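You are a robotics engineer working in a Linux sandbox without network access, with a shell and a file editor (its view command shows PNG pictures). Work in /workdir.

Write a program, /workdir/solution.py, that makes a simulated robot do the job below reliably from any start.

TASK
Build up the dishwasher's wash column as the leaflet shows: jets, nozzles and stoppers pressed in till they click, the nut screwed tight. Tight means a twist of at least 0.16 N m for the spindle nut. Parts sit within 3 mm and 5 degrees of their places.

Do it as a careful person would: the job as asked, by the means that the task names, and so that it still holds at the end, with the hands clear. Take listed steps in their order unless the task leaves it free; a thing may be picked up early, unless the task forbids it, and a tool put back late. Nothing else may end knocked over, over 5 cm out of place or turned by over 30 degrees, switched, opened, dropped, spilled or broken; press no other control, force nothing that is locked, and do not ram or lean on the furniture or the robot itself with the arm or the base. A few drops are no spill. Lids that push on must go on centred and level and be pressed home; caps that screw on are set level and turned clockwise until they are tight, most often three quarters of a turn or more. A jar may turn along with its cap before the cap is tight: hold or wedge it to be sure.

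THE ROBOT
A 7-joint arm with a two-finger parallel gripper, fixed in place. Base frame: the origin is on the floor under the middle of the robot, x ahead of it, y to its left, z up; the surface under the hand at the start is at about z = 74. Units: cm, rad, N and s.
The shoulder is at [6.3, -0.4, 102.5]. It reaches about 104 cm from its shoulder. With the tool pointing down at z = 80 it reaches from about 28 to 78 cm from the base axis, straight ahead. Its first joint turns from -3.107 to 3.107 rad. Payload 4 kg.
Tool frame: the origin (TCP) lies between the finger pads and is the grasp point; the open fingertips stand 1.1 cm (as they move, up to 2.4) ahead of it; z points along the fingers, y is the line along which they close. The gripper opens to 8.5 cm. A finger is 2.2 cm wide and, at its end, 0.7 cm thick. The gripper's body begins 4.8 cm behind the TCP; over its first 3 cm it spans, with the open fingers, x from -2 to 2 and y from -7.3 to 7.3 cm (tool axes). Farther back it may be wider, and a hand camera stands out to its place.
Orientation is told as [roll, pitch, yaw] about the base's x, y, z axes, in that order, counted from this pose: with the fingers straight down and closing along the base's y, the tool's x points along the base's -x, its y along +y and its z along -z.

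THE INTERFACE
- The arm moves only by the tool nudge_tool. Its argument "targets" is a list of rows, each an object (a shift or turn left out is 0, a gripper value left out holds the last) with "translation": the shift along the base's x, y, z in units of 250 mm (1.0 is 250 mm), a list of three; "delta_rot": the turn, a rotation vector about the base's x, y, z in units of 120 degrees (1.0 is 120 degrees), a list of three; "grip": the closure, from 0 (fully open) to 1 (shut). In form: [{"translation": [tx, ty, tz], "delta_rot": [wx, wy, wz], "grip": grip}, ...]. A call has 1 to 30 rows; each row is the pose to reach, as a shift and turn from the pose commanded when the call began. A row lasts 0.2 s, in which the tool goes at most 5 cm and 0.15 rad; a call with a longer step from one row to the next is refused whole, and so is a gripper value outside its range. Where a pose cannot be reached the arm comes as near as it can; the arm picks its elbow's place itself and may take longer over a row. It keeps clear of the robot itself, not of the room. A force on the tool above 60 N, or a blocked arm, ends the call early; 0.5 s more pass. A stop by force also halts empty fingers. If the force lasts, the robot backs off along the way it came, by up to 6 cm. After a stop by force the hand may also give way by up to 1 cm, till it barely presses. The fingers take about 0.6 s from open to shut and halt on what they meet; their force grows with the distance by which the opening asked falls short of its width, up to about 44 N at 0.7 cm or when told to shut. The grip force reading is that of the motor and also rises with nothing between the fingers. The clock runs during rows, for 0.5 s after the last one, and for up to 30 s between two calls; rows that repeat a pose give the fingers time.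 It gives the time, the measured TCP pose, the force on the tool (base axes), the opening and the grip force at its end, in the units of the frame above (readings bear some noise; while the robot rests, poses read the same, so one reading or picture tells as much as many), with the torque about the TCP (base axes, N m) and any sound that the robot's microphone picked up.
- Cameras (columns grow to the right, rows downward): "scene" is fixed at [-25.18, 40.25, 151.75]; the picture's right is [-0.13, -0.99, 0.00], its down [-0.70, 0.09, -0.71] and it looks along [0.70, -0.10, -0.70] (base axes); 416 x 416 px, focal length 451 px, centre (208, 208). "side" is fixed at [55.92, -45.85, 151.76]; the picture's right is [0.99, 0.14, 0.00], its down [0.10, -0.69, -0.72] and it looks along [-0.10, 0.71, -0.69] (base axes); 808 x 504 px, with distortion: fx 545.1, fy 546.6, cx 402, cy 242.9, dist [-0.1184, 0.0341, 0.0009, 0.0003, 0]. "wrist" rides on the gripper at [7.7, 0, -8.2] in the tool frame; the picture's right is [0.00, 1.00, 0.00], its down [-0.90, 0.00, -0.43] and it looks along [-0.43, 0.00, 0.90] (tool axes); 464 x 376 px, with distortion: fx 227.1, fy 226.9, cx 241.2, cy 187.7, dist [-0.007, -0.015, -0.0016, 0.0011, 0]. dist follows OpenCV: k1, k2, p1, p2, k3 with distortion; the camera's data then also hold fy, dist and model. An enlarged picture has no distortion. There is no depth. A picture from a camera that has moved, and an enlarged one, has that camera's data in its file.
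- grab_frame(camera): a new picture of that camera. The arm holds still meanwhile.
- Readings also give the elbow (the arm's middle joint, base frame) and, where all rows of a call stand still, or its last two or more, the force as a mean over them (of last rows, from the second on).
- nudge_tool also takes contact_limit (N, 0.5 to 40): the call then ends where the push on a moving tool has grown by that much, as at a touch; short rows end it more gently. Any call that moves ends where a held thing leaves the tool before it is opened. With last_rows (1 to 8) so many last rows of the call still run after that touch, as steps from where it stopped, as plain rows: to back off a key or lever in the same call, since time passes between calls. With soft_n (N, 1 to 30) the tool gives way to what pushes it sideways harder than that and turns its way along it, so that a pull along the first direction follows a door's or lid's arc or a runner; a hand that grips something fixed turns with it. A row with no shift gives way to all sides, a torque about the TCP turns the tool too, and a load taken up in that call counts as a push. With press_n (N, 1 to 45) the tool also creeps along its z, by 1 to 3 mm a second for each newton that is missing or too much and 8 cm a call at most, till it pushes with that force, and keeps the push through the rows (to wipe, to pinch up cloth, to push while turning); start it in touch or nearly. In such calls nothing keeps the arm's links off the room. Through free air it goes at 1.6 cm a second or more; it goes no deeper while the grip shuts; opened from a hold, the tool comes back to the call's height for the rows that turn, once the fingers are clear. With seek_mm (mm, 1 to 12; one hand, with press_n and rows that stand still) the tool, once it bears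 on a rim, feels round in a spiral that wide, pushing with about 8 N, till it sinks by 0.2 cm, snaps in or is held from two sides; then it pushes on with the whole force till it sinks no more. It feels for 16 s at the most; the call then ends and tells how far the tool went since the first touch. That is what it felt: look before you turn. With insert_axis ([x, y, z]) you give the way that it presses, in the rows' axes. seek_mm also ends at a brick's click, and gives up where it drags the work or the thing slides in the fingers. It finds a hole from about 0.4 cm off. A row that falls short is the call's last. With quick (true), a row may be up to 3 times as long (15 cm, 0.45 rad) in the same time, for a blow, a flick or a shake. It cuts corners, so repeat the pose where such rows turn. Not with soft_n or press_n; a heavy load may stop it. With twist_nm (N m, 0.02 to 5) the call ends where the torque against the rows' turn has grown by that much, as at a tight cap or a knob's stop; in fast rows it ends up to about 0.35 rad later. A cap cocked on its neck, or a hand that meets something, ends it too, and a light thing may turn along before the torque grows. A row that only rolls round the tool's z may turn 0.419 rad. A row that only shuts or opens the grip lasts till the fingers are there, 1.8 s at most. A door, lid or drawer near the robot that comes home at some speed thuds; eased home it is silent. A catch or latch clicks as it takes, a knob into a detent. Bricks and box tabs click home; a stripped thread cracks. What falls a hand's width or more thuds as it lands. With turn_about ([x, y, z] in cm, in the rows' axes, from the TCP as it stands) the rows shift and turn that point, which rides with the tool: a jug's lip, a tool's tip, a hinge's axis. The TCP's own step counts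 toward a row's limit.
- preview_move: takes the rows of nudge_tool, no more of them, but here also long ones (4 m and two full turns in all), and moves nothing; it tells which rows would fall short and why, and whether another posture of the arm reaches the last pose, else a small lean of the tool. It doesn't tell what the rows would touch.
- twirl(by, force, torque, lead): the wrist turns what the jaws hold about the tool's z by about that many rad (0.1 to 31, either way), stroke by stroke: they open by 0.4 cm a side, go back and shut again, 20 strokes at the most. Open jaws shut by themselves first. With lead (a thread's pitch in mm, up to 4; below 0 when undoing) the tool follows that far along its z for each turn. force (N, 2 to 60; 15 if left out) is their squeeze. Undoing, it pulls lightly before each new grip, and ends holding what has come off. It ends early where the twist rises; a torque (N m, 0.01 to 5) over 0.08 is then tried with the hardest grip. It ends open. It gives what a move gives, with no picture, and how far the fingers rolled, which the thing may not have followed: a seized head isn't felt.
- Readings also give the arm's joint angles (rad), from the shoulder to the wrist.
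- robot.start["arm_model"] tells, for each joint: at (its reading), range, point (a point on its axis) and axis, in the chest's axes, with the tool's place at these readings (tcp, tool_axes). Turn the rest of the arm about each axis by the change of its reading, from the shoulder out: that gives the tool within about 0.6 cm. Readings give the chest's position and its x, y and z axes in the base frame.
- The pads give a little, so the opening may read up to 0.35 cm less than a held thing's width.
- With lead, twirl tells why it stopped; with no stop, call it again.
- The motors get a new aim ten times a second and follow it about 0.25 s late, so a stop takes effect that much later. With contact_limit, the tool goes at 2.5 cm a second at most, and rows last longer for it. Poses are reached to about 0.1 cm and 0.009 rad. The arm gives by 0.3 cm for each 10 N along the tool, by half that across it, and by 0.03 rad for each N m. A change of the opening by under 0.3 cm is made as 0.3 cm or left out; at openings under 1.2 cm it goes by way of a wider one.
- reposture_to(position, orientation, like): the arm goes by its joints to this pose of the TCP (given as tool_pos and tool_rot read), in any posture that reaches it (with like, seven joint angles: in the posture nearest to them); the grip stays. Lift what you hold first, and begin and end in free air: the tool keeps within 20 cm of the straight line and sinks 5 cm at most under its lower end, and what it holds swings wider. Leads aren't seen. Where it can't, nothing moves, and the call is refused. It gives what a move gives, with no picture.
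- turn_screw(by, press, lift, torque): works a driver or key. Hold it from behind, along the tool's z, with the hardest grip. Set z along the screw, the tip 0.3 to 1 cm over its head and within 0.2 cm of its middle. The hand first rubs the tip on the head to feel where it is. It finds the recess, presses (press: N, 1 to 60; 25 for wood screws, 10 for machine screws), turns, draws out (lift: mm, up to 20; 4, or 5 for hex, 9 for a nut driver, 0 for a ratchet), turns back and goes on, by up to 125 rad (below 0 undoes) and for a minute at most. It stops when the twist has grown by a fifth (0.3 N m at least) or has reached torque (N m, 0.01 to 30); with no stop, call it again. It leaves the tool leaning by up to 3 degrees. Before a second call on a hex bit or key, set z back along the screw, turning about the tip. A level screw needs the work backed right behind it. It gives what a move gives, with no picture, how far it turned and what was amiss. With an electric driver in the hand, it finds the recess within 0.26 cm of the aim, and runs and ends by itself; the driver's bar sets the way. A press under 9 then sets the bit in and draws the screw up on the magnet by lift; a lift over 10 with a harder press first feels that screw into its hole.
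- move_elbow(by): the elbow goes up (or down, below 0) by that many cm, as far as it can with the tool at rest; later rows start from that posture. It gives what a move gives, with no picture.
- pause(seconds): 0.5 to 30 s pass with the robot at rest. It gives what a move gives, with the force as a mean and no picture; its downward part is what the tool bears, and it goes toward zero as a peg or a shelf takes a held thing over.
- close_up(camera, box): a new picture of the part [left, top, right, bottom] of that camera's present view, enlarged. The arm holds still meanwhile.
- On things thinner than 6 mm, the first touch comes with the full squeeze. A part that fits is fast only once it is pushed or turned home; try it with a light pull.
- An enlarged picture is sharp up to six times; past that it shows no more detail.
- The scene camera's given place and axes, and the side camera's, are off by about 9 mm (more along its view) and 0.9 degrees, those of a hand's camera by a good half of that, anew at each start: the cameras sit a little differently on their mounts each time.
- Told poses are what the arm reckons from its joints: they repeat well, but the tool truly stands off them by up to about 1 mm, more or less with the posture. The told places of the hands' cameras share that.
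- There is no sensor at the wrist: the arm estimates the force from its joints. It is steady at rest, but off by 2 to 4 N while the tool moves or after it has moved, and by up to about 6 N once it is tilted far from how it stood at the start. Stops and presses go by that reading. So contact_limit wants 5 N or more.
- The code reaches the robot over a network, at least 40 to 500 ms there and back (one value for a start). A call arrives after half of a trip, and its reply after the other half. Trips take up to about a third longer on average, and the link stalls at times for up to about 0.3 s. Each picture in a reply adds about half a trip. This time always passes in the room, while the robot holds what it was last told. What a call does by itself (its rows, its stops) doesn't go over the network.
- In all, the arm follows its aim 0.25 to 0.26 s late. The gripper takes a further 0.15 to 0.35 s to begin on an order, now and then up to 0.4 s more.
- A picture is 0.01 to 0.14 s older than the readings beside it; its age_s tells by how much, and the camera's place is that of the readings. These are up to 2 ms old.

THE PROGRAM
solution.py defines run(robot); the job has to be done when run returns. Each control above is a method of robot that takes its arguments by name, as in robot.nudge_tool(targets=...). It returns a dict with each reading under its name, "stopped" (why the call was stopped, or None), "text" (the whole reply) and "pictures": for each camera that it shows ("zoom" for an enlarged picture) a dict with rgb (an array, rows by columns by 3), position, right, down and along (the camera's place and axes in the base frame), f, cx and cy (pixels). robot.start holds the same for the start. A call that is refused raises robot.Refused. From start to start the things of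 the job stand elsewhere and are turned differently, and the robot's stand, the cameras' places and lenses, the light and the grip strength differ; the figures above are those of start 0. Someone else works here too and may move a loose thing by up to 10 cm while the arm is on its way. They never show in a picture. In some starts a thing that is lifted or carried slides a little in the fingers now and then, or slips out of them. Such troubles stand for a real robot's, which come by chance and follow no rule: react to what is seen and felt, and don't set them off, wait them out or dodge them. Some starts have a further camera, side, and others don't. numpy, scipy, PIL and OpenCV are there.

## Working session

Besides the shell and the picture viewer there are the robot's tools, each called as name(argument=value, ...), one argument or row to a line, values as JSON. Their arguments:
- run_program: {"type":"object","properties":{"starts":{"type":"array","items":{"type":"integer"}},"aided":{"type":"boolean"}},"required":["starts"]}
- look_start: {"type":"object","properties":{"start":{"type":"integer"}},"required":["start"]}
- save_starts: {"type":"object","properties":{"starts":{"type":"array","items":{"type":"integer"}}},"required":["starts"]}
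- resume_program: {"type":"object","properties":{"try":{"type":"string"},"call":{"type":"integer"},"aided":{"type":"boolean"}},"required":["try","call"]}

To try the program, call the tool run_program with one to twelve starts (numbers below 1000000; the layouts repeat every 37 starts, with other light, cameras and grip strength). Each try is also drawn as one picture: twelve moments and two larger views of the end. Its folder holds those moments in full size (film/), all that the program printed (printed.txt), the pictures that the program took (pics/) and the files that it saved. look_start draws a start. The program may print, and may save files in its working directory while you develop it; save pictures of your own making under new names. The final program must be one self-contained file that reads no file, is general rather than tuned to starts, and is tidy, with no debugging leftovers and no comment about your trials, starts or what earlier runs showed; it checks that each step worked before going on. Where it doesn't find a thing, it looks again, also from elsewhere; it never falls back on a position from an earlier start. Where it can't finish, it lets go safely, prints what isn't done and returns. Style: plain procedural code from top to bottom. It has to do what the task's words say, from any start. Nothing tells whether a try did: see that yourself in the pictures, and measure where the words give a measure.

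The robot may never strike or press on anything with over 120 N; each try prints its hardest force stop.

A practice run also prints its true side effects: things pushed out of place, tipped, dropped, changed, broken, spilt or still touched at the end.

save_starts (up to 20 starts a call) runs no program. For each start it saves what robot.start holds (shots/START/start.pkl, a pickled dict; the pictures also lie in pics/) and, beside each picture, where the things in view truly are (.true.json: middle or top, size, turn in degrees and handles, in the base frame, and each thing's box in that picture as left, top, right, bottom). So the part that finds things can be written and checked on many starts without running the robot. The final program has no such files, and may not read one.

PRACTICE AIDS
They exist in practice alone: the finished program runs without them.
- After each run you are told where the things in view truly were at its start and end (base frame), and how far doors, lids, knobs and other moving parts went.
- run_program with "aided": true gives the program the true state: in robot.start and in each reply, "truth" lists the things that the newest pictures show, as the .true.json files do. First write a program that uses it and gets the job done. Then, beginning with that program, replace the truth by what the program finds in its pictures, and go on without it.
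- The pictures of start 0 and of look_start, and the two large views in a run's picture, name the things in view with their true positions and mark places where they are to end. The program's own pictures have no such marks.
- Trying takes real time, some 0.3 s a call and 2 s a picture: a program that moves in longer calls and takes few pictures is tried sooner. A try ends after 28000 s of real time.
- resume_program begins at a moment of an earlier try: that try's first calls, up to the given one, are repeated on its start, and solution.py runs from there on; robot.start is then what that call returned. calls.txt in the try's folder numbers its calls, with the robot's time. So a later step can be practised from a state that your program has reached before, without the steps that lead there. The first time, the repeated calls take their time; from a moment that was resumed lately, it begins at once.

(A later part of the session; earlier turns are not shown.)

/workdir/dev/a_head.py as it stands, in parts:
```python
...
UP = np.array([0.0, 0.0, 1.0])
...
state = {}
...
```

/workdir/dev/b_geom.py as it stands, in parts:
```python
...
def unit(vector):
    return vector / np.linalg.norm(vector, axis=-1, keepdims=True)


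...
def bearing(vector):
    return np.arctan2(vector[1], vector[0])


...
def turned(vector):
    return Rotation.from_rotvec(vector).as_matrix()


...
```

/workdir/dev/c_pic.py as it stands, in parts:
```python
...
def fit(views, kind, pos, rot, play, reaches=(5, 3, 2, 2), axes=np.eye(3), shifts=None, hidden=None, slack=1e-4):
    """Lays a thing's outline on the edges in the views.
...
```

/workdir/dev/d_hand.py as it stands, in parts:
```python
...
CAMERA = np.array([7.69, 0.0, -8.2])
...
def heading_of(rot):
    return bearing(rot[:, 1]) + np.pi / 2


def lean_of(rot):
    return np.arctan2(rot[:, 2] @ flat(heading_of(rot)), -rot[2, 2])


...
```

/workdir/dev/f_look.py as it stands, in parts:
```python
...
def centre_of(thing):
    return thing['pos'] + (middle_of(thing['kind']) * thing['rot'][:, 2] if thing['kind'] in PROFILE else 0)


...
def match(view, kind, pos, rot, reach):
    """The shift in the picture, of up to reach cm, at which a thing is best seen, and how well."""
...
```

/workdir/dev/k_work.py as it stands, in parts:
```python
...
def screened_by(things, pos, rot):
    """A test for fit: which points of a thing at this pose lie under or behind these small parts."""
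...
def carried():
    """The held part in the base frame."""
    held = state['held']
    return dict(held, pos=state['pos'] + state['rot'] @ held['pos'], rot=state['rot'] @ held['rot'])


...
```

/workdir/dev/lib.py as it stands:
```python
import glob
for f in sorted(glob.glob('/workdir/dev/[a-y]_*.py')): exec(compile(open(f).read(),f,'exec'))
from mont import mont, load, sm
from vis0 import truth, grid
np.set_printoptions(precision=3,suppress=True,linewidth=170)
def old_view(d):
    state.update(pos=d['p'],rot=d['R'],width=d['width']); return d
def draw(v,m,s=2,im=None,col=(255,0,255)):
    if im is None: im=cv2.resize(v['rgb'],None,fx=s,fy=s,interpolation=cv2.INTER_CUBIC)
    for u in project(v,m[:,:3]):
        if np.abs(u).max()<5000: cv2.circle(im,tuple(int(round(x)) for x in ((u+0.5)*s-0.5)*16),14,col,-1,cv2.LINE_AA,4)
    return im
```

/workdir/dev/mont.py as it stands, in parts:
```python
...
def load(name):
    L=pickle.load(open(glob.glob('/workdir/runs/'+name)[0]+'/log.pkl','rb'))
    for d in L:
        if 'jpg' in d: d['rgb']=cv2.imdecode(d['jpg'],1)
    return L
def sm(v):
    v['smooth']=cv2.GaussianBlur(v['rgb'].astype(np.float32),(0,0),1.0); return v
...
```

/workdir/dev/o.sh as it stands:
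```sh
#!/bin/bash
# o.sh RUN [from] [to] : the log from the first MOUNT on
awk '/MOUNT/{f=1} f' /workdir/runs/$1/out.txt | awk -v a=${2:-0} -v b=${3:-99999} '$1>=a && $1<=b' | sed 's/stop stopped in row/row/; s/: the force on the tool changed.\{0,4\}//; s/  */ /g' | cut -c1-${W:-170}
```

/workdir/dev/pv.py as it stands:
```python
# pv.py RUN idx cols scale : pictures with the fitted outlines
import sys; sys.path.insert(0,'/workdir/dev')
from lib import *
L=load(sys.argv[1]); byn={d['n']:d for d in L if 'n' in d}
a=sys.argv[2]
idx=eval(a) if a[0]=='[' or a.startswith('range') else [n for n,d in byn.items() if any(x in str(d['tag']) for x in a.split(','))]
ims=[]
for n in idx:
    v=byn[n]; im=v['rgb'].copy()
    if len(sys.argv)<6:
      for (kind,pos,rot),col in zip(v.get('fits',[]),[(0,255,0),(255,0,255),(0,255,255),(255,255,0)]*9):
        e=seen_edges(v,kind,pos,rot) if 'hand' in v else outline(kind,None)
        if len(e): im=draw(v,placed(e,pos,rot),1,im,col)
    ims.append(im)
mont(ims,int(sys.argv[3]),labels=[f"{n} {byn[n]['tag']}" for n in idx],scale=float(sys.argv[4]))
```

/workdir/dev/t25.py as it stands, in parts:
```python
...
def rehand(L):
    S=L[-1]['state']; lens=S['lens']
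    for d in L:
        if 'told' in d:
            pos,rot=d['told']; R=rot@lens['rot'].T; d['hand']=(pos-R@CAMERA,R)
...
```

```bash
cd /workdir/dev; cat > t30.py <<'E'
import sys; sys.path.insert(0,'/workdir/dev')
from lib import *
from t25 import rehand
L=load('016_start0'); state.update(L[-1]['state']); rehand(L); byn={d['n']:d for d in L if 'n' in d}
for n in list(range(161,182,2))+list(range(187,208,2))+[213,215,217,225,227,229,231]:
    v=sm(byn[n]); kind,pos,rot=v['fits'][0]
    state.update(pos=v['hand'][0],rot=v['hand'][1],held=v['held'])
    yaw=bearing(rot[:,0]); out=[]
    for pitch in (-0.06,0,0.06):
        side=np.sign((state['pos']-pos)@rot[:,0])
        # keep the place in the picture
        tip=pos+13*side*rot[:,0]; ray=unit(tip-v['pos']); q=tip+ray*(-13*side*pitch)/ray[2]
        r0=turned(bearing(side*(q-pos))*UP)@turned([0,pitch,0]); p0=np.r_[state['column']['pos'][:2],85.2]
        p,r,s=fit([v],kind,p0,r0,[0.06,0.06,0.1,0.02,0.05,0.1],(8,5,3,2,2),r0,hidden=screened_by([carried()],p0,r0))
        h=p+13*side*r[:,0]
        out.append('%.2f hole %s d %s'%(s,np.round(h,2),np.round(p-p0,2)))
    print(n,' | '.join(out))
E
python3 t30.py; python3 pv.py 016_start0 "[159,161,163,165,167,223,225,227]" 4 0.8
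```

```text
161 0.96 hole [54.62 16.47 85.55] d [-0.03 -0.03  0.04] | 0.96 hole [54.58 16.46 85.47] d [-0.03 -0.02  0.07] | 0.96 hole [54.55 16.45 85.41] d [-0.03 -0.01  0.09]
163 0.92 hole [55.08 16.78 85.62] d [-0.03 -0.02  0.04] | 0.93 hole [55.02 16.77 85.51] d [-0.04  0.    0.07] | 0.92 hole [54.99 16.76 85.46] d [-0.04  0.01  0.08]
165 0.93 hole [55.79 17.33 85.53] d [-0.05 -0.    0.05] | 0.92 hole [55.77 17.32 85.49] d [-0.05  0.01  0.07] | 0.92 hole [55.75 17.31 85.45] d [-0.05  0.01  0.09]
167 0.92 hole [55.8  17.31 85.59] d [-0.03 -0.01  0.03] | 0.93 hole [55.77 17.3  85.51] d [-0.04 -0.    0.05] | 0.93 hole [55.73 17.28 85.44] d [-0.04  0.01  0.08]
169 0.95 hole [56.03 17.5  85.54] d [-0.03 -0.01  0.04] | 0.94 hole [56.   17.49 85.47] d [-0.03  0.    0.06] | 0.94 hole [55.97 17.47 85.41] d [-0.04  0.01  0.08]
171 0.92 hole [55.95 17.42 85.59] d [-0.03 -0.02  0.03] | 0.92 hole [55.89 17.4  85.47] d [-0.04 -0.    0.06] | 0.92 hole [55.86 17.39 85.41] d [-0.04  0.01  0.08]
173 0.91 hole [55.89 17.35 85.61] d [-0.02 -0.03  0.04] | 0.89 hole [55.83 17.34 85.51] d [-0.03 -0.01  0.06] | 0.80 hole [55.76 17.29 85.51] d [0.   0.03 0.02]
175 0.97 hole [55.71 17.25 85.57] d [-0.03 -0.01  0.04] | 0.97 hole [55.68 17.23 85.51] d [-0.04  0.    0.06] | 0.97 hole [55.65 17.22 85.45] d [-0.04  0.01  0.08]
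177 0.98 hole [55.61 17.15 85.61] d [-0.03 -0.03  0.05] | 0.98 hole [55.57 17.13 85.53] d [-0.04 -0.02  0.08] | 0.98 hole [55.53 17.12 85.46] d [-0.04 -0.    0.1 ]
179 0.96 hole [55.56 17.14 85.56] d [-0.04 -0.01  0.04] | 0.96 hole [55.53 17.12 85.49] d [-0.04  0.    0.06] | 0.97 hole [55.5  17.11 85.43] d [-0.04  0.01  0.08]
181 0.91 hole [55.54 17.11 85.55] d [-0.03 -0.01  0.02] | 0.95 hole [55.49 17.09 85.45] d [-0.03  0.    0.05] | 0.95 hole [55.46 17.08 85.39] d [-0.03  0.01  0.07]
187 0.93 hole [55.44 17.02 85.57] d [-0.03 -0.03  0.04] | 0.93 hole [55.39 17.01 85.49] d [-0.03 -0.01  0.06] | 0.95 hole [55.36 17.   85.42] d [-0.04 -0.    0.09]
189 0.98 hole [55.18 16.86 85.61] d [-0.04 -0.02  0.04] | 1.00 hole [55.13 16.85 85.52] d [-0.05  0.    0.07] | 1.00 hole [55.09 16.83 85.45] d [-0.05  0.01  0.09]
191 0.97 hole [55.04 16.77 85.6 ] d [-0.03 -0.01  0.03] | 0.98 hole [54.98 16.75 85.49] d [-0.04  0.01  0.05] | 0.98 hole [54.94 16.74 85.42] d [-0.04  0.02  0.07]
193 0.93 hole [54.37 16.35 85.65] d [-0.03 -0.01  0.04] | 0.94 hole [54.31 16.33 85.54] d [-0.04  0.01  0.06] | 0.94 hole [54.27 16.32 85.47] d [-0.04  0.02  0.08]
195 0.97 hole [54.18 16.26 85.55] d [-0.04  0.01  0.03] | 0.96 hole [54.15 16.25 85.48] d [-0.04  0.02  0.05] | 0.96 hole [54.11 16.24 85.42] d [-0.04  0.03  0.07]
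197 0.95 hole [54.07 16.19 85.54] d [-0.04  0.    0.03] | 0.95 hole [54.03 16.17 85.47] d [-0.04  0.01  0.05] | 0.95 hole [54.01 16.16 85.42] d [-0.03  0.02  0.07]
199 0.97 hole [54.   16.14 85.57] d [-0.04 -0.01  0.05] | 0.97 hole [53.96 16.13 85.51] d [-0.04  0.    0.07] | 0.98 hole [53.93 16.12 85.45] d [-0.04  0.01  0.09]
201 0.92 hole [53.89 16.11 85.49] d [-0.05  0.02  0.04] | 0.94 hole [53.86 16.1  85.44] d [-0.05  0.02  0.06] | 0.94 hole [53.83 16.09 85.39] d [-0.05  0.03  0.08]
203 0.98 hole [53.86 16.07 85.58] d [-0.04 -0.01  0.04] | 0.98 hole [53.81 16.06 85.5 ] d [-0.04  0.01  0.06] | 0.98 hole [53.79 16.05 85.45] d [-0.04  0.01  0.09]
205 0.93 hole [53.73 16.03 85.55] d [-0.05  0.02  0.05] | 0.93 hole [53.71 16.02 85.51] d [-0.05  0.02  0.07] | 0.92 hole [53.68 16.01 85.46] d [-0.05  0.03  0.09]
207 0.95 hole [53.6  15.95 85.51] d [-0.05  0.    0.05] | 0.95 hole [53.57 15.94 85.45] d [-0.05  0.01  0.07] | 0.93 hole [53.53 15.93 85.38] d [-0.05  0.02  0.09]
213 0.97 hole [53.82 16.08 85.49] d [-0.06  0.02  0.04] | 0.99 hole [53.79 16.07 85.45] d [-0.05  0.02  0.06] | 0.99 hole [53.77 16.06 85.4 ] d [-0.05  0.03  0.08]
215 0.94 hole [54.69 16.57 85.42] d [-0.07  0.    0.05] | 0.94 hole [54.67 16.56 85.38] d [-0.06  0.01  0.07] | 0.94 hole [54.66 16.56 85.35] d [-0.06  0.02  0.08]
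217 0.96 hole [54.66 16.52 85.68] d [-0.04 -0.02  0.05] | 0.96 hole [54.61 16.5  85.6 ] d [-0.04 -0.01  0.08] | 0.95 hole [54.57 16.48 85.52] d [-0.05  0.    0.1 ]
225 0.86 hole [53.03 15.64 85.38] d [-0.02 -0.02 -0.05] | 0.87 hole [53.04 15.65 85.24] d [-0.03 -0.02  0.04] | 0.54 hole [53.12 15.72 84.28] d [-0.04 -0.02 -0.02]
227 0.67 hole [53.54 15.9  85.66] d [-0.03 -0.01 -0.06] | 1.00 hole [53.63 15.93 85.25] d [-0.03 -0.02 -0.01] | 0.55 hole [53.79 16.05 84.19] d [-0.01 -0.01 -0.  ]
229 0.37 hole [53.45 15.88 86.02] d [ 0.    0.01 -0.01] | 0.95 hole [53.68 15.96 85.21] d [-0.03 -0.02 -0.01] | 0.59 hole [53.77 16.04 84.27] d [-0.01 -0.01 -0.  ]
231 0.42 hole [53.42 15.87 86.03] d [0.   0.01 0.  ] | 0.99 hole [53.67 15.96 85.2 ] d [-0.03 -0.01  0.03] | 0.58 hole [53.76 16.03 84.26] d [-0.   -0.    0.01]
```

View /workdir/m.png

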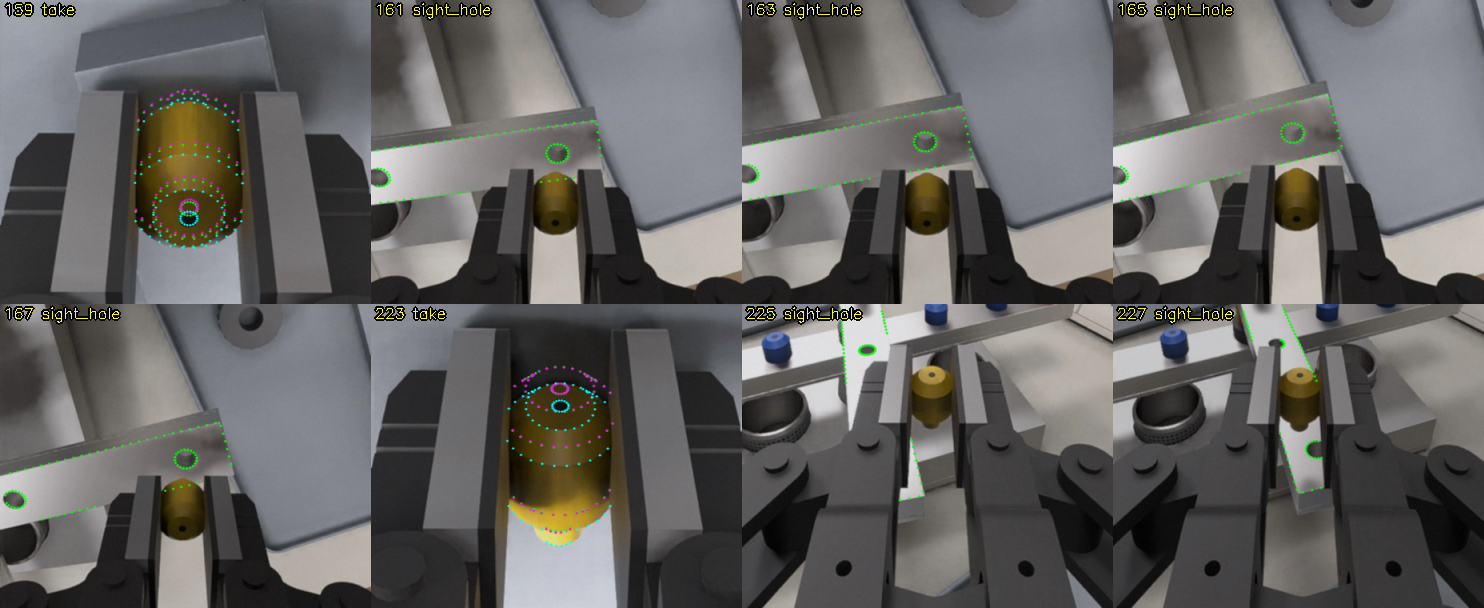

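```bash
cd /workdir/dev; cat > t31.py <<'E'
import sys; sys.path.insert(0,'/workdir/dev')
from lib import *
for run in ('013_start0','016_start0','017_start0','013_start10','016_start10','017_start10'):
    L=load(run); S=L[-1]['state']; print(run,S['camera error'][:3],np.degrees(S['camera error'][3:]),S['column']['pos'])
    V=[d for d in L if 'told' in d]
    lens=S['lens']
    offs=np.array([ (d['told'][0]-d['told'][1]@lens['rot'].T@CAMERA)-d['hand'][0] for d in V])
    print('   ',np.median(offs,0),offs.std(0))
E
python3 t31.py
```

```text
013_start0 [-0.156 -0.113 -0.934] [ 0.087  0.356 -0.239] [47.817 27.571 76.94 ]
    [0.014 0.08  0.016] [0.03  0.032 0.032]
016_start0 [-0.193 -0.103 -1.042] [ 0.054  0.459 -0.408] [47.833 27.568 76.989]
    [-0.021 -0.021 -0.006] [0.037 0.027 0.023]
017_start0 [-0.135 -0.043 -1.029] [ 0.144  0.351 -0.418] [47.812 27.559 77.018]
    [0. 0. 0.] [0. 0. 0.]
013_start10 [-0.171 -0.073 -0.406] [-0.286 -0.165 -0.065] [53.273 28.381 77.028]
    [0.056 0.011 0.002] [0.028 0.035 0.032]
016_start10 [-0.142 -0.067 -0.379] [-0.272 -0.155 -0.226] [53.281 28.385 77.017]
    [-0.032  0.012  0.005] [0.028 0.035 0.034]
017_start10 [-0.146  0.021 -0.379] [-0.134 -0.168 -0.229] [53.278 28.398 77.018]
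    [0. 0. 0.] [0. 0. 0.]
```

```bash
cd /workdir; W=150 dev/o.sh 016_start0 | head -172 | grep -v "held d\|identify" | cut -c1-130 | head -140
```

```text
 212 152 MOUNT bung
 212 152 plan bung seat [72.84 19.26 76.19] tilt 0 lean 10 10 head -46 w 2.60 4.00 cost 0.46 0.07 short 0.05 
 220 155 fit refit_loose bung share 0.72 d [-0.01 0.04 0. ] turn [ 0. -0. -0.] #74
 229 162 taken w 2.50 held [-0.55 0. 2.4 ] lean 10 [0.37, 0.38, 0.37] #75
 229 162 seat [ 0. -4.7 0. ] lean 10 head -57 short 0.73
 242 171 fed h 0.81 sag 0.00 
 245 175 fit sits bung share 0.75 d [-0.07 -0.08 0.06] turn [ 0. -1. -0.] #77
 245 175 sits True
 245 175 MOUNT cup
 245 175 plan cup seat [42.96 51.06 76.1 ] tilt 0 lean 0 -0 head 36 w 4.30 5.70 cost 0.12 0.03 short 0.16 
 252 178 fit refit_loose cup share 0.63 d [-0.02 -0.11 0. ] turn [-1. 0. 1.] #79
 265 188 taken w 4.25 held [-0.21 0. 4.23] lean 2 [0.4, 0.58, 0.62] #80
 265 188 seat [-6.2 1.2 -2.2] lean 2 head 19 short 0.18
 277 196 fed h 0.23 sag 0.00 
 281 200 fit sits cup share 0.67 d [-0.01 0.03 0.1 ] turn [-1. 0. 0.] #82
 281 200 sits True
 281 200 MOUNT cup
 281 200 plan cup seat [68.72 26.33 76.1 ] tilt 0 lean 0 0 head 52 w 4.30 5.70 cost 0.16 0.12 short 0.16 
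 285 202 fit refit_loose cup share 0.59 d [-0.04 -0.08 0. ] turn [-1. 1. -1.] #84
 297 212 taken w 4.25 held [0.01 0. 4.36] lean 1 [0.37, 0.39, 0.69] #85
 297 212 seat [ 6.2 1.2 -2.2] lean 1 head -21 short 0.04
 311 222 fed h 0.09 sag 0.00 
 315 226 fit sits cup share 0.62 d [-0.02 0.02 0.14] turn [-1. -0. -0.] #87
 315 226 sits True
 315 226 MOUNT ring
 315 226 plan ring seat [55.49 9.81 74.8 ] tilt 0 lean 0 0 head 49 w 3.20 4.60 cost 0.52 0.26 short 2.60 
 320 229 fit refit_loose ring share 0.87 d [-0.05 -0.07 0. ] turn [-0. 0. -2.] #89
 327 233 rise 0.05
 332 238 taken w 3.16 held [-0.2 0. 2.34] lean 1 [0.72, 0.69, 0.69] #90
 332 238 seat [0. 0. 2.] lean 1 head -2 short 2.61
 339 243 .feel_in 7 p [47.94, 27.61, 90.65] F [0.4, -1.7, 0.6] w 3.16 43.40 row 6
 343 247 .feel_in 7 p [48.22, 27.77, 90.62] F [0.1, -0.5, 0.9] w 3.16 44.20 row 7
 352 253 fed h 2.60 sag 0.00 
 355 257 fit sits ring share 0.66 d [-0.04 0.04 0.19] turn [-0. -0. 0.] #94
 355 257 sits True
 355 257 MOUNT wash arm
 355 257 plan wash arm seat [24.39 51.44 76.89] tilt 2 lean 0 -0 head -25 w 3.00 4.40 cost 0.29 0.17 short 1.69 
 361 261 fit refit_loose wash arm share 0.91 d [-0.06 -0. -0. ] turn [-0. 0. 0.] #96
 376 273 taken w 3.00 held [-0.18 0. 0.86] lean -0 [0.85, 0.85, 0.85] #97
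 376 273 seat [0. 0. 4.4] lean -0 head -2 short 1.69
 385 279 .feel_in 7 p [47.93, 27.63, 90.65] F [1.0, -0.9, -2.0] w 3.00 43.70 row 7
 389 283 .feel_in 7 p [48.19, 27.77, 90.84] F [1.1, -0.9, 1.2] w 3.00 43.80 row 5
 398 290 .feel_in 7 p [47.85, 27.59, 89.42] F [0.4, -0.7, 0.1] w 3.00 43.80 row 3
 402 291 seek joints allow a turn about the tool's z of: [3.84, -4.014] | the tool went since the first touch: [-0.02, -0.05, -1.6
 402 291 fed h 5.58 sag 0.00 
 406 295 fit sits wash arm share 0.79 d [-0.04 -0.02 0.04] turn [ 0. 1. -0.] #101
 406 295 sits True
 408 297 arm wash arm share 0.76 d [-0.01 0. -0. ] dyaw -0.17 off -0.17 #102
 408 297 MOUNT stopper
 408 297 plan stopper seat [38.13 55.36 75.62] tilt 1 lean 0 0 head -60 w 2.00 3.40 cost 0.61 0.00 short 0 
 415 299 fit refit_loose stopper share 0.95 d [-0.03 -0.02 0. ] turn [-0. 0. 0.] #104
 422 305 taken w 1.95 held [-0.1 0. 2.5] lean 0 [0.59, 0.53, 0.53] #105
 422 305 seat [-14.4 0. 0. ] lean 0 head -2 short 0.00
 426 309 arm wash arm share 0.75 d [-0.03 -0.02 0.01] dyaw -0.08 off -0.25 #107
 432 312 .feel_in 7 p [60.18, 35.03, 83.36] F [0.2, 0.3, 1.5] w 1.95 43.80 row 10
 432 312 fed h -0.57 sag 0.72 
 438 317 .press p [60.18, 35.09, 82.95] F [-7.0, -4.4, 26.7] w 1.95 43.80 stop snap
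 438 317 press True [ 0. 0.06 -0.41] [-7.0, -4.4, 26.7]
 443 320 MOUNT stopper
 443 320 plan stopper seat [36.32 49.25 75.41] tilt 0 lean 0 0 head 77 w 2.00 3.40 cost 0.61 0.05 short 0 
 450 324 fit refit_loose stopper share 0.99 d [ 0.02 -0.09 0. ] turn [-0. -0. -0.] #109
 457 330 taken w 1.95 held [0.1 0. 2.54] lean 0 [0.07, 0.11, 0.72] #110
 457 330 seat [14.4 0. 0. ] lean 0 head -3 short 0.00
 462 334 arm wash arm share 0.68 d [-0.02 0.01 0. ] dyaw 0.35 off 0.10 #112
 468 337 .feel_in 7 p [35.38, 20.0, 83.33] F [-0.4, -1.1, 2.6] w 1.95 43.50 row 10
 468 337 fed h -0.62 sag 0.72 
 471 340 .press p [35.38, 19.95, 82.9] F [-7.8, -5.1, 30.0] w 1.95 44.10 stop snap
 471 340 press True [ 0. -0.05 -0.43] [-7.8, -5.1, 30.0]
 476 343 MOUNT jet
 476 343 plan jet seat [27.52 44.73 75.69] tilt 0 lean 0 -0 head -19 w 1.60 3.00 cost 0.56 0.00 short 0 
 481 346 fit refit_loose jet share 0.91 d [-0.01 -0.04 0. ] turn [ 0. -0. 0.] #114
 492 355 taken w 1.60 held [-0.04 0. 2.52] lean 0 [0.16, 0.57, 0.71] #115
 492 355 seat [-10. 0. 0.] lean 0 head -2 short 0.00
 496 359 arm wash arm share 0.95 d [-0.03 -0.03 0.01] dyaw -0.33 off -0.24 #117
 504 364 .feel_in 7 p [56.37, 32.65, 83.61] F [0.9, 0.4, 1.8] w 1.60 44.20 row 9
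 504 364 fed h -0.31 sag 0.50 
 507 366 .press p [56.35, 32.71, 83.37] F [-2.7, -2.9, 15.8] w 1.60 44.70 stop snap
 507 366 press True [-0.02 0.06 -0.24] [-2.7, -2.9, 15.8]
 511 369 MOUNT jet
 511 369 plan jet PARK [12.57 46.81 74.79] tilt 90 lean 0 0 head 50 w 2.29 3.69 cost 0.53 0.28 short 
 518 372 fit refit_loose jet share 0.88 d [ 0.08 -0.1 0. ] turn [-0. 0. 0.] #119
 526 376 rise 0.06
 530 380 taken w 2.22 held [-0.4 -0.33 1.6 ] lean -92 [0.71, 0.54, 0.62] #119
 530 380 > park
 549 391 plan jet seat [52.86 7.25 75.2 ] tilt 90 lean -10 80 head -37 w 1.60 3.00 cost 1.03 0.37 short 0 
 554 395 fit refit_loose jet share 0.95 d [-0.05 -0.01 0. ] turn [ 0. 0. -0.] #122
 564 401 rise 0.05
 568 405 taken w 1.56 held [-1.19 0. 2.03] lean 80 [0.75, 0.72, 0.73] #123
 568 405 seat [-5.2 0. 0. ] lean 80 head 88 short 0.00
 580 412 arm wash arm share 1.00 d [-0. -0. 0.] dyaw 0.52 off 0.28 #125
 586 415 .feel_in 7 p [53.13, 28.74, 82.8] F [1.4, 0.5, 3.4] w 1.56 44.00 row 7
 586 415 fed h -0.11 sag 0.26 
 589 418 .press p [53.14, 28.76, 82.64] F [-3.2, -2.5, 24.4] w 1.56 44.10 stop snap
 589 418 press True [ 0.01 0.02 -0.16] [-3.2, -2.5, 24.4]
 594 421 MOUNT jet
 594 421 plan jet PARK [19.08 35.59 75.19] tilt 90 lean -15 -10 head -20 w 2.35 3.75 cost 0.69 0.34 short 
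 606 426 fit refit_loose jet share 0.80 d [-0.08 0. 0. ] turn [-0. -0. 0.] #127
 613 430 rise -0.02
 620 436 taken w 2.26 held [ 0.6 -0.21 1.86] lean -104 [0.73, 0.85, 0.85] #127
 620 436 > park
 636 447 plan jet seat [52.21 7.17 75.2 ] tilt 90 lean -5 85 head -26 w 1.60 3.00 cost 0.84 0.62 short 0 
 643 451 fit refit_loose jet share 0.91 d [-0.04 -0.02 0. ] turn [ 0. 0. -0.] #130
 648 454 rise 0.05
 654 460 taken w 1.56 held [-1.19 0. 1.84] lean 84 [0.71, 0.72, 0.72] #131
 654 460 seat [5.2 0. 0. ] lean 84 head -92 short 0.00
 662 466 arm wash arm share 0.96 d [-0.01 -0.01 0. ] dyaw 1.77 off 2.05 #133
 670 471 .feel_in 7 p [42.52, 26.11, 82.6] F [2.7, -1.3, 2.9] w 1.56 43.90 row 7
 670 471 fed h -0.17 sag 0.26 
 674 475 .press p [42.5, 26.12, 82.41] F [-3.2, -0.5, 34.3] w 1.56 43.60 stop snap
 674 475 press True [-0.02 0.01 -0.19] [-3.2, -0.5, 34.3]
 679 478 MOUNT jet
 679 478 plan jet PARK [18.34 52.78 74.79] tilt 90 lean 0 0 head -111 w 1.60 2.04 cost 0.86 0.24 short 
 686 482 fit refit_loose jet share 0.82 d [-0.04 -0.03 0. ] turn [0. 0. 0.] #135
 696 488 rise 0.07
 702 493 taken w 1.56 held [0.03 0. 1.7 ] lean 90 [0.72, 0.76, 0.76] #135
 702 493 > park
 719 504 plan jet seat [52.88 7.19 75.19] tilt 90 lean -5 85 head -28 w 1.60 3.00 cost 0.84 0.80 short 0 
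 722 507 fit refit_loose jet share 0.89 d [-0.11 0.04 0. ] turn [-0. -0. 0.] #138
 732 513 rise 0.05
 736 517 taken w 1.56 held [-1.32 0. 1.86] lean 84 [0.67, 0.7, 0.7] #139
 736 517 seat [10. 0. 0.] lean 84 head -92 short 0.00
 743 523 arm wash arm share 0.96 d [0.01 0.01 0. ] dyaw -0.89 off 1.16 #141
 748 526 .feel_in 7 p [38.51, 23.65, 83.09] F [3.4, 0.1, 2.8] w 1.56 43.30 row 5
 749 529 arm wash arm share 1.00 d [0. 0. 0.] dyaw 0.16 off 1.33 #143
 756 533 .feel_in 7 p [38.56, 23.39, 82.39] F [1.2, -0.4, 3.9] w 1.56 43.80 row 9
 756 533 fed h -0.51 sag 0.50 
 757 534 .press p [38.57, 23.39, 82.22] F [-0.1, -1.0, 15.9] w 1.56 43.60 stop snap
 757 534 press True [ 0.01 0. -0.17] [-0.1, -1.0, 15.9]
 761 537 MOUNT bush
 761 537 plan bush seat [31.65 37.37 75.19] tilt 0 lean 0 0 head 64 w 2.40 3.80 cost 0.32 0.00 short 0 
 773 542 fit refit_loose bush share 0.89 d [ 0.02 -0.1 0. ] turn [-0. 0. 1.] #145
 780 548 taken w 2.26 held [-0.08 0. 2.48] lean -0 [0.6, 0.73, 0.73] #146
 780 548 seat [0. 0. 5.4] lean -0 head -2 short 0.00
 788 553 .feel_in 7 p [47.89, 27.59, 90.74] F [-0.3, 0.0, 0.5] w 2.26 44.10 row 7
 796 560 .feel_in 7 p [48.12, 27.77, 90.75] F [1.2, -0.9, 0.6] w 2.26 44.00 row 7
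 807 568 .feel_in 7 p [47.75, 27.47, 84.87] F [0.6, -0.1, 1.5] w 2.26 43.90 row 12
 807 568 fed h 0.00 sag 0.00 
 811 572 fit sits bush share 0.77 d [-0.05 0.05 0.15] turn [-0. -0. 0.] #150
 811 572 sits True
 811 572 MOUNT rinse arm
```

```bash
cd /workdir/dev; cat > t32.py <<'E'
import sys; sys.path.insert(0,'/workdir/dev')
from lib import *
from t25 import rehand
np.set_printoptions(precision=2,suppress=True,sign='+',floatmode='fixed')
for run in ('016_start0','016_start10','016_start3'):
  L=load(run); state.update(L[-1]['state']); k=0
  old={d['n']:d['hand'] for d in L if 'hand' in d}
  rehand(L)
  for a,b in zip(L,L[1:]):
    if a['tag']=='refit_loose' and b['tag']=='take' and k<16:
        k+=1
        kind,pos,rot=a['fits'][0]; sm(a); sm(b); A=turned(heading_of(b['hand'][1])*UP); out=[]
        for v in (a,b):
            off=match(v,kind,pos,rot,1.0)[0]
            p,r,s=fit([v],kind,pos,rot,[0.3,0.3,0.3,0.01,0.01,0.05],(7,5,3,2,2),shifts=[off])
            c=centre_of(dict(kind=kind,pos=p,rot=r))-centre_of(dict(kind=kind,pos=pos,rot=rot))
            sight=unit(pos-v['pos']); perp=np.cross(A[:,1],sight)
            out.append('%s s %.2f perp %+.2f along %+.2f'%(c@A,s,c@perp,c@sight))
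        print(b['n'],kind.ljust(9),'tilt %3.0f lean %3.0f'%(np.degrees(np.arccos(rot[2,2])),np.degrees(lean_of(b['hand'][1]))),' | '.join(out),(b['hand'][0]-old[b['n']][0])@A)
E
python3 t32.py
```

```text
75 bung      tilt   0 lean  10 [+0.03 +0.00 +0.07] s 0.69 perp -0.00 along -0.08 | [-0.03 +0.14 +0.01] s 0.30 perp +0.03 along +0.00 [-0.05 -0.04 -0.00]
80 cup       tilt   1 lean  -0 [+0.05 -0.00 +0.07] s 0.73 perp -0.01 along -0.09 | [-0.05 -0.03 +0.04] s 0.66 perp +0.06 along -0.01 [-0.05 -0.04 +0.01]
85 cup       tilt   1 lean   0 [+0.03 +0.01 +0.06] s 0.67 perp -0.00 along -0.07 | [-0.06 +0.08 +0.00] s 0.51 perp +0.06 along +0.03 [-0.05 -0.04 +0.01]
90 ring      tilt   0 lean   0 [+0.08 +0.00 +0.15] s 0.96 perp -0.00 along -0.17 | [+0.08 +0.15 +0.21] s 0.91 perp +0.06 along -0.22 [-0.05 -0.04 +0.00]
97 wash arm  tilt   2 lean  -0 [-0.01 -0.00 -0.02] s 0.91 perp -0.00 along +0.02 | [-0.00 +0.05 +0.02] s 0.86 perp +0.01 along -0.01 [-0.05 -0.04 +0.01]
105 stopper   tilt   0 lean  -0 [+0.02 +0.00 +0.05] s 0.93 perp +0.00 along -0.05 | [+0.06 +0.11 +0.14] s 0.79 perp +0.03 along -0.15 [-0.05 -0.04 +0.01]
110 stopper   tilt   0 lean  -0 [+0.02 +0.00 +0.04] s 0.97 perp +0.00 along -0.05 | [+0.05 -0.04 +0.18] s 0.90 perp +0.06 along -0.17 [-0.05 -0.04 +0.01]
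115 jet       tilt   0 lean   0 [+0.04 +0.00 +0.07] s 0.92 perp -0.00 along -0.08 | [+0.07 +0.09 +0.19] s 0.66 perp +0.05 along -0.19 [-0.05 -0.04 +0.01]
123 jet       tilt  90 lean -10 [+0.06 +0.00 +0.07] s 0.93 perp +0.00 along -0.09 | [+0.11 +0.13 +0.16] s 0.85 perp +0.05 along -0.19 [-0.04 -0.04 +0.01]
131 jet       tilt  90 lean  -5 [+0.07 +0.00 +0.10] s 0.93 perp +0.01 along -0.12 | [+0.14 +0.12 +0.22] s 0.90 perp +0.06 along -0.25 [-0.05 -0.04 +0.01]
139 jet       tilt  90 lean  -5 [+0.08 +0.00 +0.12] s 0.93 perp +0.01 along -0.14 | [+0.16 +0.12 +0.34] s 0.84 perp +0.13 along -0.35 [-0.05 -0.04 +0.01]
146 bush      tilt   0 lean   0 [+0.09 -0.01 +0.15] s 0.93 perp -0.01 along -0.18 | [+0.09 -0.03 +0.17] s 0.97 perp +0.03 along -0.19 [-0.05 -0.04 +0.01]
153 rinse arm tilt   3 lean  -5 [-0.02 -0.00 -0.02] s 0.85 perp -0.00 along +0.03 | [+0.01 +0.01 +0.06] s 0.83 perp +0.04 along -0.04 [-0.05 -0.04 +0.01]
159 nozzle    tilt   0 lean   0 [+0.08 -0.00 +0.13] s 0.92 perp -0.00 along -0.15 | [+0.08 +0.08 +0.19] s 0.69 perp +0.04 along -0.21 [-0.05 -0.04 +0.01]
185 nozzle    tilt   0 lean   0 [+0.05 -0.00 +0.09] s 0.95 perp -0.00 along -0.10 | [+0.10 -0.05 +0.20] s 0.79 perp +0.04 along -0.22 [-0.05 -0.04 +0.01]
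211 nozzle    tilt   0 lean   0 [+0.06 +0.00 +0.09] s 0.94 perp -0.00 along -0.11 | [+0.11 +0.12 +0.25] s 0.58 perp +0.05 along -0.27 [-0.05 -0.04 +0.01]
75 bung      tilt   1 lean  20 [+0.04 -0.01 +0.13] s 0.82 perp -0.01 along -0.13 | [-0.03 +0.01 -0.06] s 0.62 perp +0.01 along +0.07 [-0.06 +0.01 -0.00]
80 cup       tilt   1 lean  -5 [-0.01 -0.00 -0.01] s 0.69 perp +0.00 along +0.01 | [-0.09 -0.03 +0.08] s 0.62 perp +0.12 along -0.02 [-0.06 +0.01 +0.03]
85 cup       tilt   1 lean  10 [+0.03 -0.01 +0.09] s 0.79 perp +0.00 along -0.09 | [+0.01 +0.00 +0.02] s 0.54 perp +0.00 along -0.03 [-0.06 +0.01 +0.01]
90 ring      tilt   0 lean   0 [+0.08 +0.00 +0.14] s 1.00 perp -0.00 along -0.16 | [+0.10 -0.03 +0.16] s 1.00 perp +0.01 along -0.19 [-0.06 +0.01 +0.02]
95 wash arm  tilt   0 lean   0 [-0.04 +0.01 -0.07] s 0.94 perp -0.00 along +0.08 | [+0.05 -0.04 +0.01] s 0.88 perp -0.03 along -0.04 [-0.06 +0.01 +0.02]
101 stopper   tilt   0 lean  -0 [+0.02 -0.00 +0.04] s 0.97 perp +0.00 along -0.04 | [+0.04 -0.04 +0.12] s 0.88 perp +0.04 along -0.12 [-0.06 +0.01 +0.02]
110 stopper   tilt   0 lean  10 [+0.02 +0.00 +0.05] s 0.97 perp +0.00 along -0.06 | [+0.04 -0.07 +0.11] s 0.93 perp +0.01 along -0.12 [-0.06 +0.01 +0.01]
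116 jet       tilt   0 lean  -0 [+0.04 +0.00 +0.06] s 0.93 perp -0.00 along -0.08 | [+0.09 -0.05 +0.14] s 0.84 perp +0.01 along -0.17 [-0.06 +0.01 +0.02]
122 jet       tilt  91 lean  -5 [+0.09 -0.00 +0.13] s 0.93 perp +0.01 along -0.15 | [+0.13 -0.03 +0.25] s 0.93 perp +0.10 along -0.27 [-0.06 +0.01 +0.03]
127 jet       tilt  90 lean  -5 [+0.03 +0.00 +0.05] s 0.90 perp +0.00 along -0.06 | [+0.13 -0.02 +0.20] s 0.93 perp +0.05 along -0.23 [-0.06 +0.01 +0.03]
136 jet       tilt  90 lean -10 [+0.05 +0.00 +0.07] s 0.93 perp +0.01 along -0.08 | [+0.05 -0.08 +0.23] s 0.91 perp +0.14 along -0.19 [-0.06 +0.01 +0.03]
141 bush      tilt   0 lean  -0 [+0.06 +0.01 +0.10] s 0.87 perp -0.00 along -0.12 | [+0.08 -0.05 +0.13] s 0.96 perp +0.02 along -0.15 [-0.06 +0.01 +0.02]
146 rinse arm tilt   1 lean -15 [+0.06 +0.00 +0.07] s 0.92 perp +0.00 along -0.09 | [-0.04 +0.03 +0.07] s 0.93 perp +0.08 along -0.01 [-0.05 +0.01 +0.04]
154 nozzle    tilt   0 lean  -0 [+0.05 +0.00 +0.09] s 0.93 perp -0.00 along -0.10 | [+0.06 +0.03 +0.16] s 0.79 perp +0.04 along -0.16 [-0.06 +0.01 +0.02]
180 nozzle    tilt   0 lean  -0 [+0.04 +0.00 +0.06] s 0.97 perp -0.00 along -0.07 | [+0.06 -0.01 +0.15] s 0.79 perp +0.04 along -0.16 [-0.06 +0.01 +0.02]
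189 nozzle    tilt  91 lean  -5 [+0.04 +0.00 +0.06] s 0.92 perp +0.00 along -0.08 | [+0.08 -0.05 +0.12] s 0.86 perp +0.04 along -0.14 [-0.06 +0.01 +0.03]
75 bung      tilt   1 lean  10 [+0.03 +0.00 +0.06] s 0.85 perp -0.00 along -0.07 | [-0.03 -0.06 -0.06] s 0.55 perp -0.00 along +0.07 [-0.06 +0.04 -0.02]
80 cup       tilt   1 lean  -0 [+0.02 +0.00 +0.03] s 0.70 perp +0.00 along -0.04 | [-0.05 -0.11 -0.00] s 0.56 perp +0.04 along +0.03 [-0.06 +0.04 -0.01]
85 cup       tilt   1 lean  20 [+0.03 -0.00 +0.09] s 0.78 perp -0.01 along -0.10 | [+0.10 -0.03 +0.12] s 0.74 perp -0.06 along -0.14 [-0.05 +0.04 -0.03]
90 ring      tilt   0 lean  -0 [+0.08 +0.00 +0.13] s 0.91 perp -0.00 along -0.16 | [+0.07 -0.08 +0.18] s 0.89 perp +0.06 along -0.18 [-0.06 +0.04 -0.01]
95 wash arm  tilt   1 lean   0 [-0.05 +0.00 -0.07] s 0.95 perp +0.00 along +0.09 | [+0.01 -0.11 -0.02] s 0.89 perp -0.02 along +0.01 [-0.06 +0.04 -0.01]
101 stopper   tilt   0 lean   0 [+0.02 -0.00 +0.03] s 0.97 perp +0.00 along -0.03 | [+0.01 -0.10 +0.12] s 0.67 perp +0.06 along -0.10 [-0.06 +0.04 -0.01]
110 stopper   tilt   1 lean  -0 [-0.14 -0.01 -0.27] s 0.84 perp -0.01 along +0.30 | [-0.08 -0.15 -0.21] s 0.71 perp -0.06 along +0.22 [-0.06 +0.04 -0.01]
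136 stopper   tilt   0 lean   0 [-0.13 +0.01 -0.24] s 0.85 perp -0.00 along +0.27 | [-0.11 -0.02 -0.22] s 0.55 perp -0.04 along +0.24 [-0.06 +0.04 -0.01]
162 stopper   tilt   0 lean  -0 [-0.19 +0.02 -0.39] s 0.93 perp -0.02 along +0.43 | [-0.08 -0.09 -0.16] s 0.44 perp -0.03 along +0.17 [-0.06 +0.04 -0.01]
188 stopper   tilt   0 lean  -0 [-0.18 +0.02 -0.36] s 0.82 perp -0.01 along +0.40 | [+0.01 -0.07 -0.02] s 0.54 perp -0.02 along +0.01 [-0.06 +0.04 -0.01]
214 stopper   tilt   0 lean  -0 [-0.19 -0.02 -0.36] s 0.92 perp -0.01 along +0.40 | [+0.03 -0.03 -0.03] s 0.45 perp -0.04 along +0.00 [-0.06 +0.04 -0.01]
240 stopper   tilt   0 lean   0 [-0.18 +0.02 -0.36] s 0.95 perp -0.02 along +0.40 | [-0.19 -0.15 -0.23] s 0.55 perp +0.02 along +0.29 [-0.06 +0.04 -0.01]
266 stopper   tilt   0 lean  -0 [-0.18 +0.02 -0.36] s 0.85 perp -0.01 along +0.40 | [+0.01 -0.05 -0.01] s 0.44 perp -0.02 along +0.01 [-0.06 +0.04 -0.01]
292 stopper   tilt   0 lean  -0 [-0.13 -0.00 -0.26] s 0.93 perp -0.01 along +0.29 | [-0.12 -0.14 -0.17] s 0.61 perp -0.01 along +0.20 [-0.06 +0.04 -0.01]
318 stopper   tilt   0 lean  -0 [-0.14 -0.01 -0.27] s 0.89 perp -0.01 along +0.30 | [-0.10 -0.10 -0.13] s 0.59 perp -0.00 along +0.17 [-0.06 +0.04 -0.01]
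344 stopper   tilt   0 lean  -0 [-0.20 -0.01 -0.38] s 0.91 perp -0.01 along +0.43 | [-0.01 -0.10 -0.03] s 0.38 perp -0.01 along +0.03 [-0.06 +0.04 -0.01]
```

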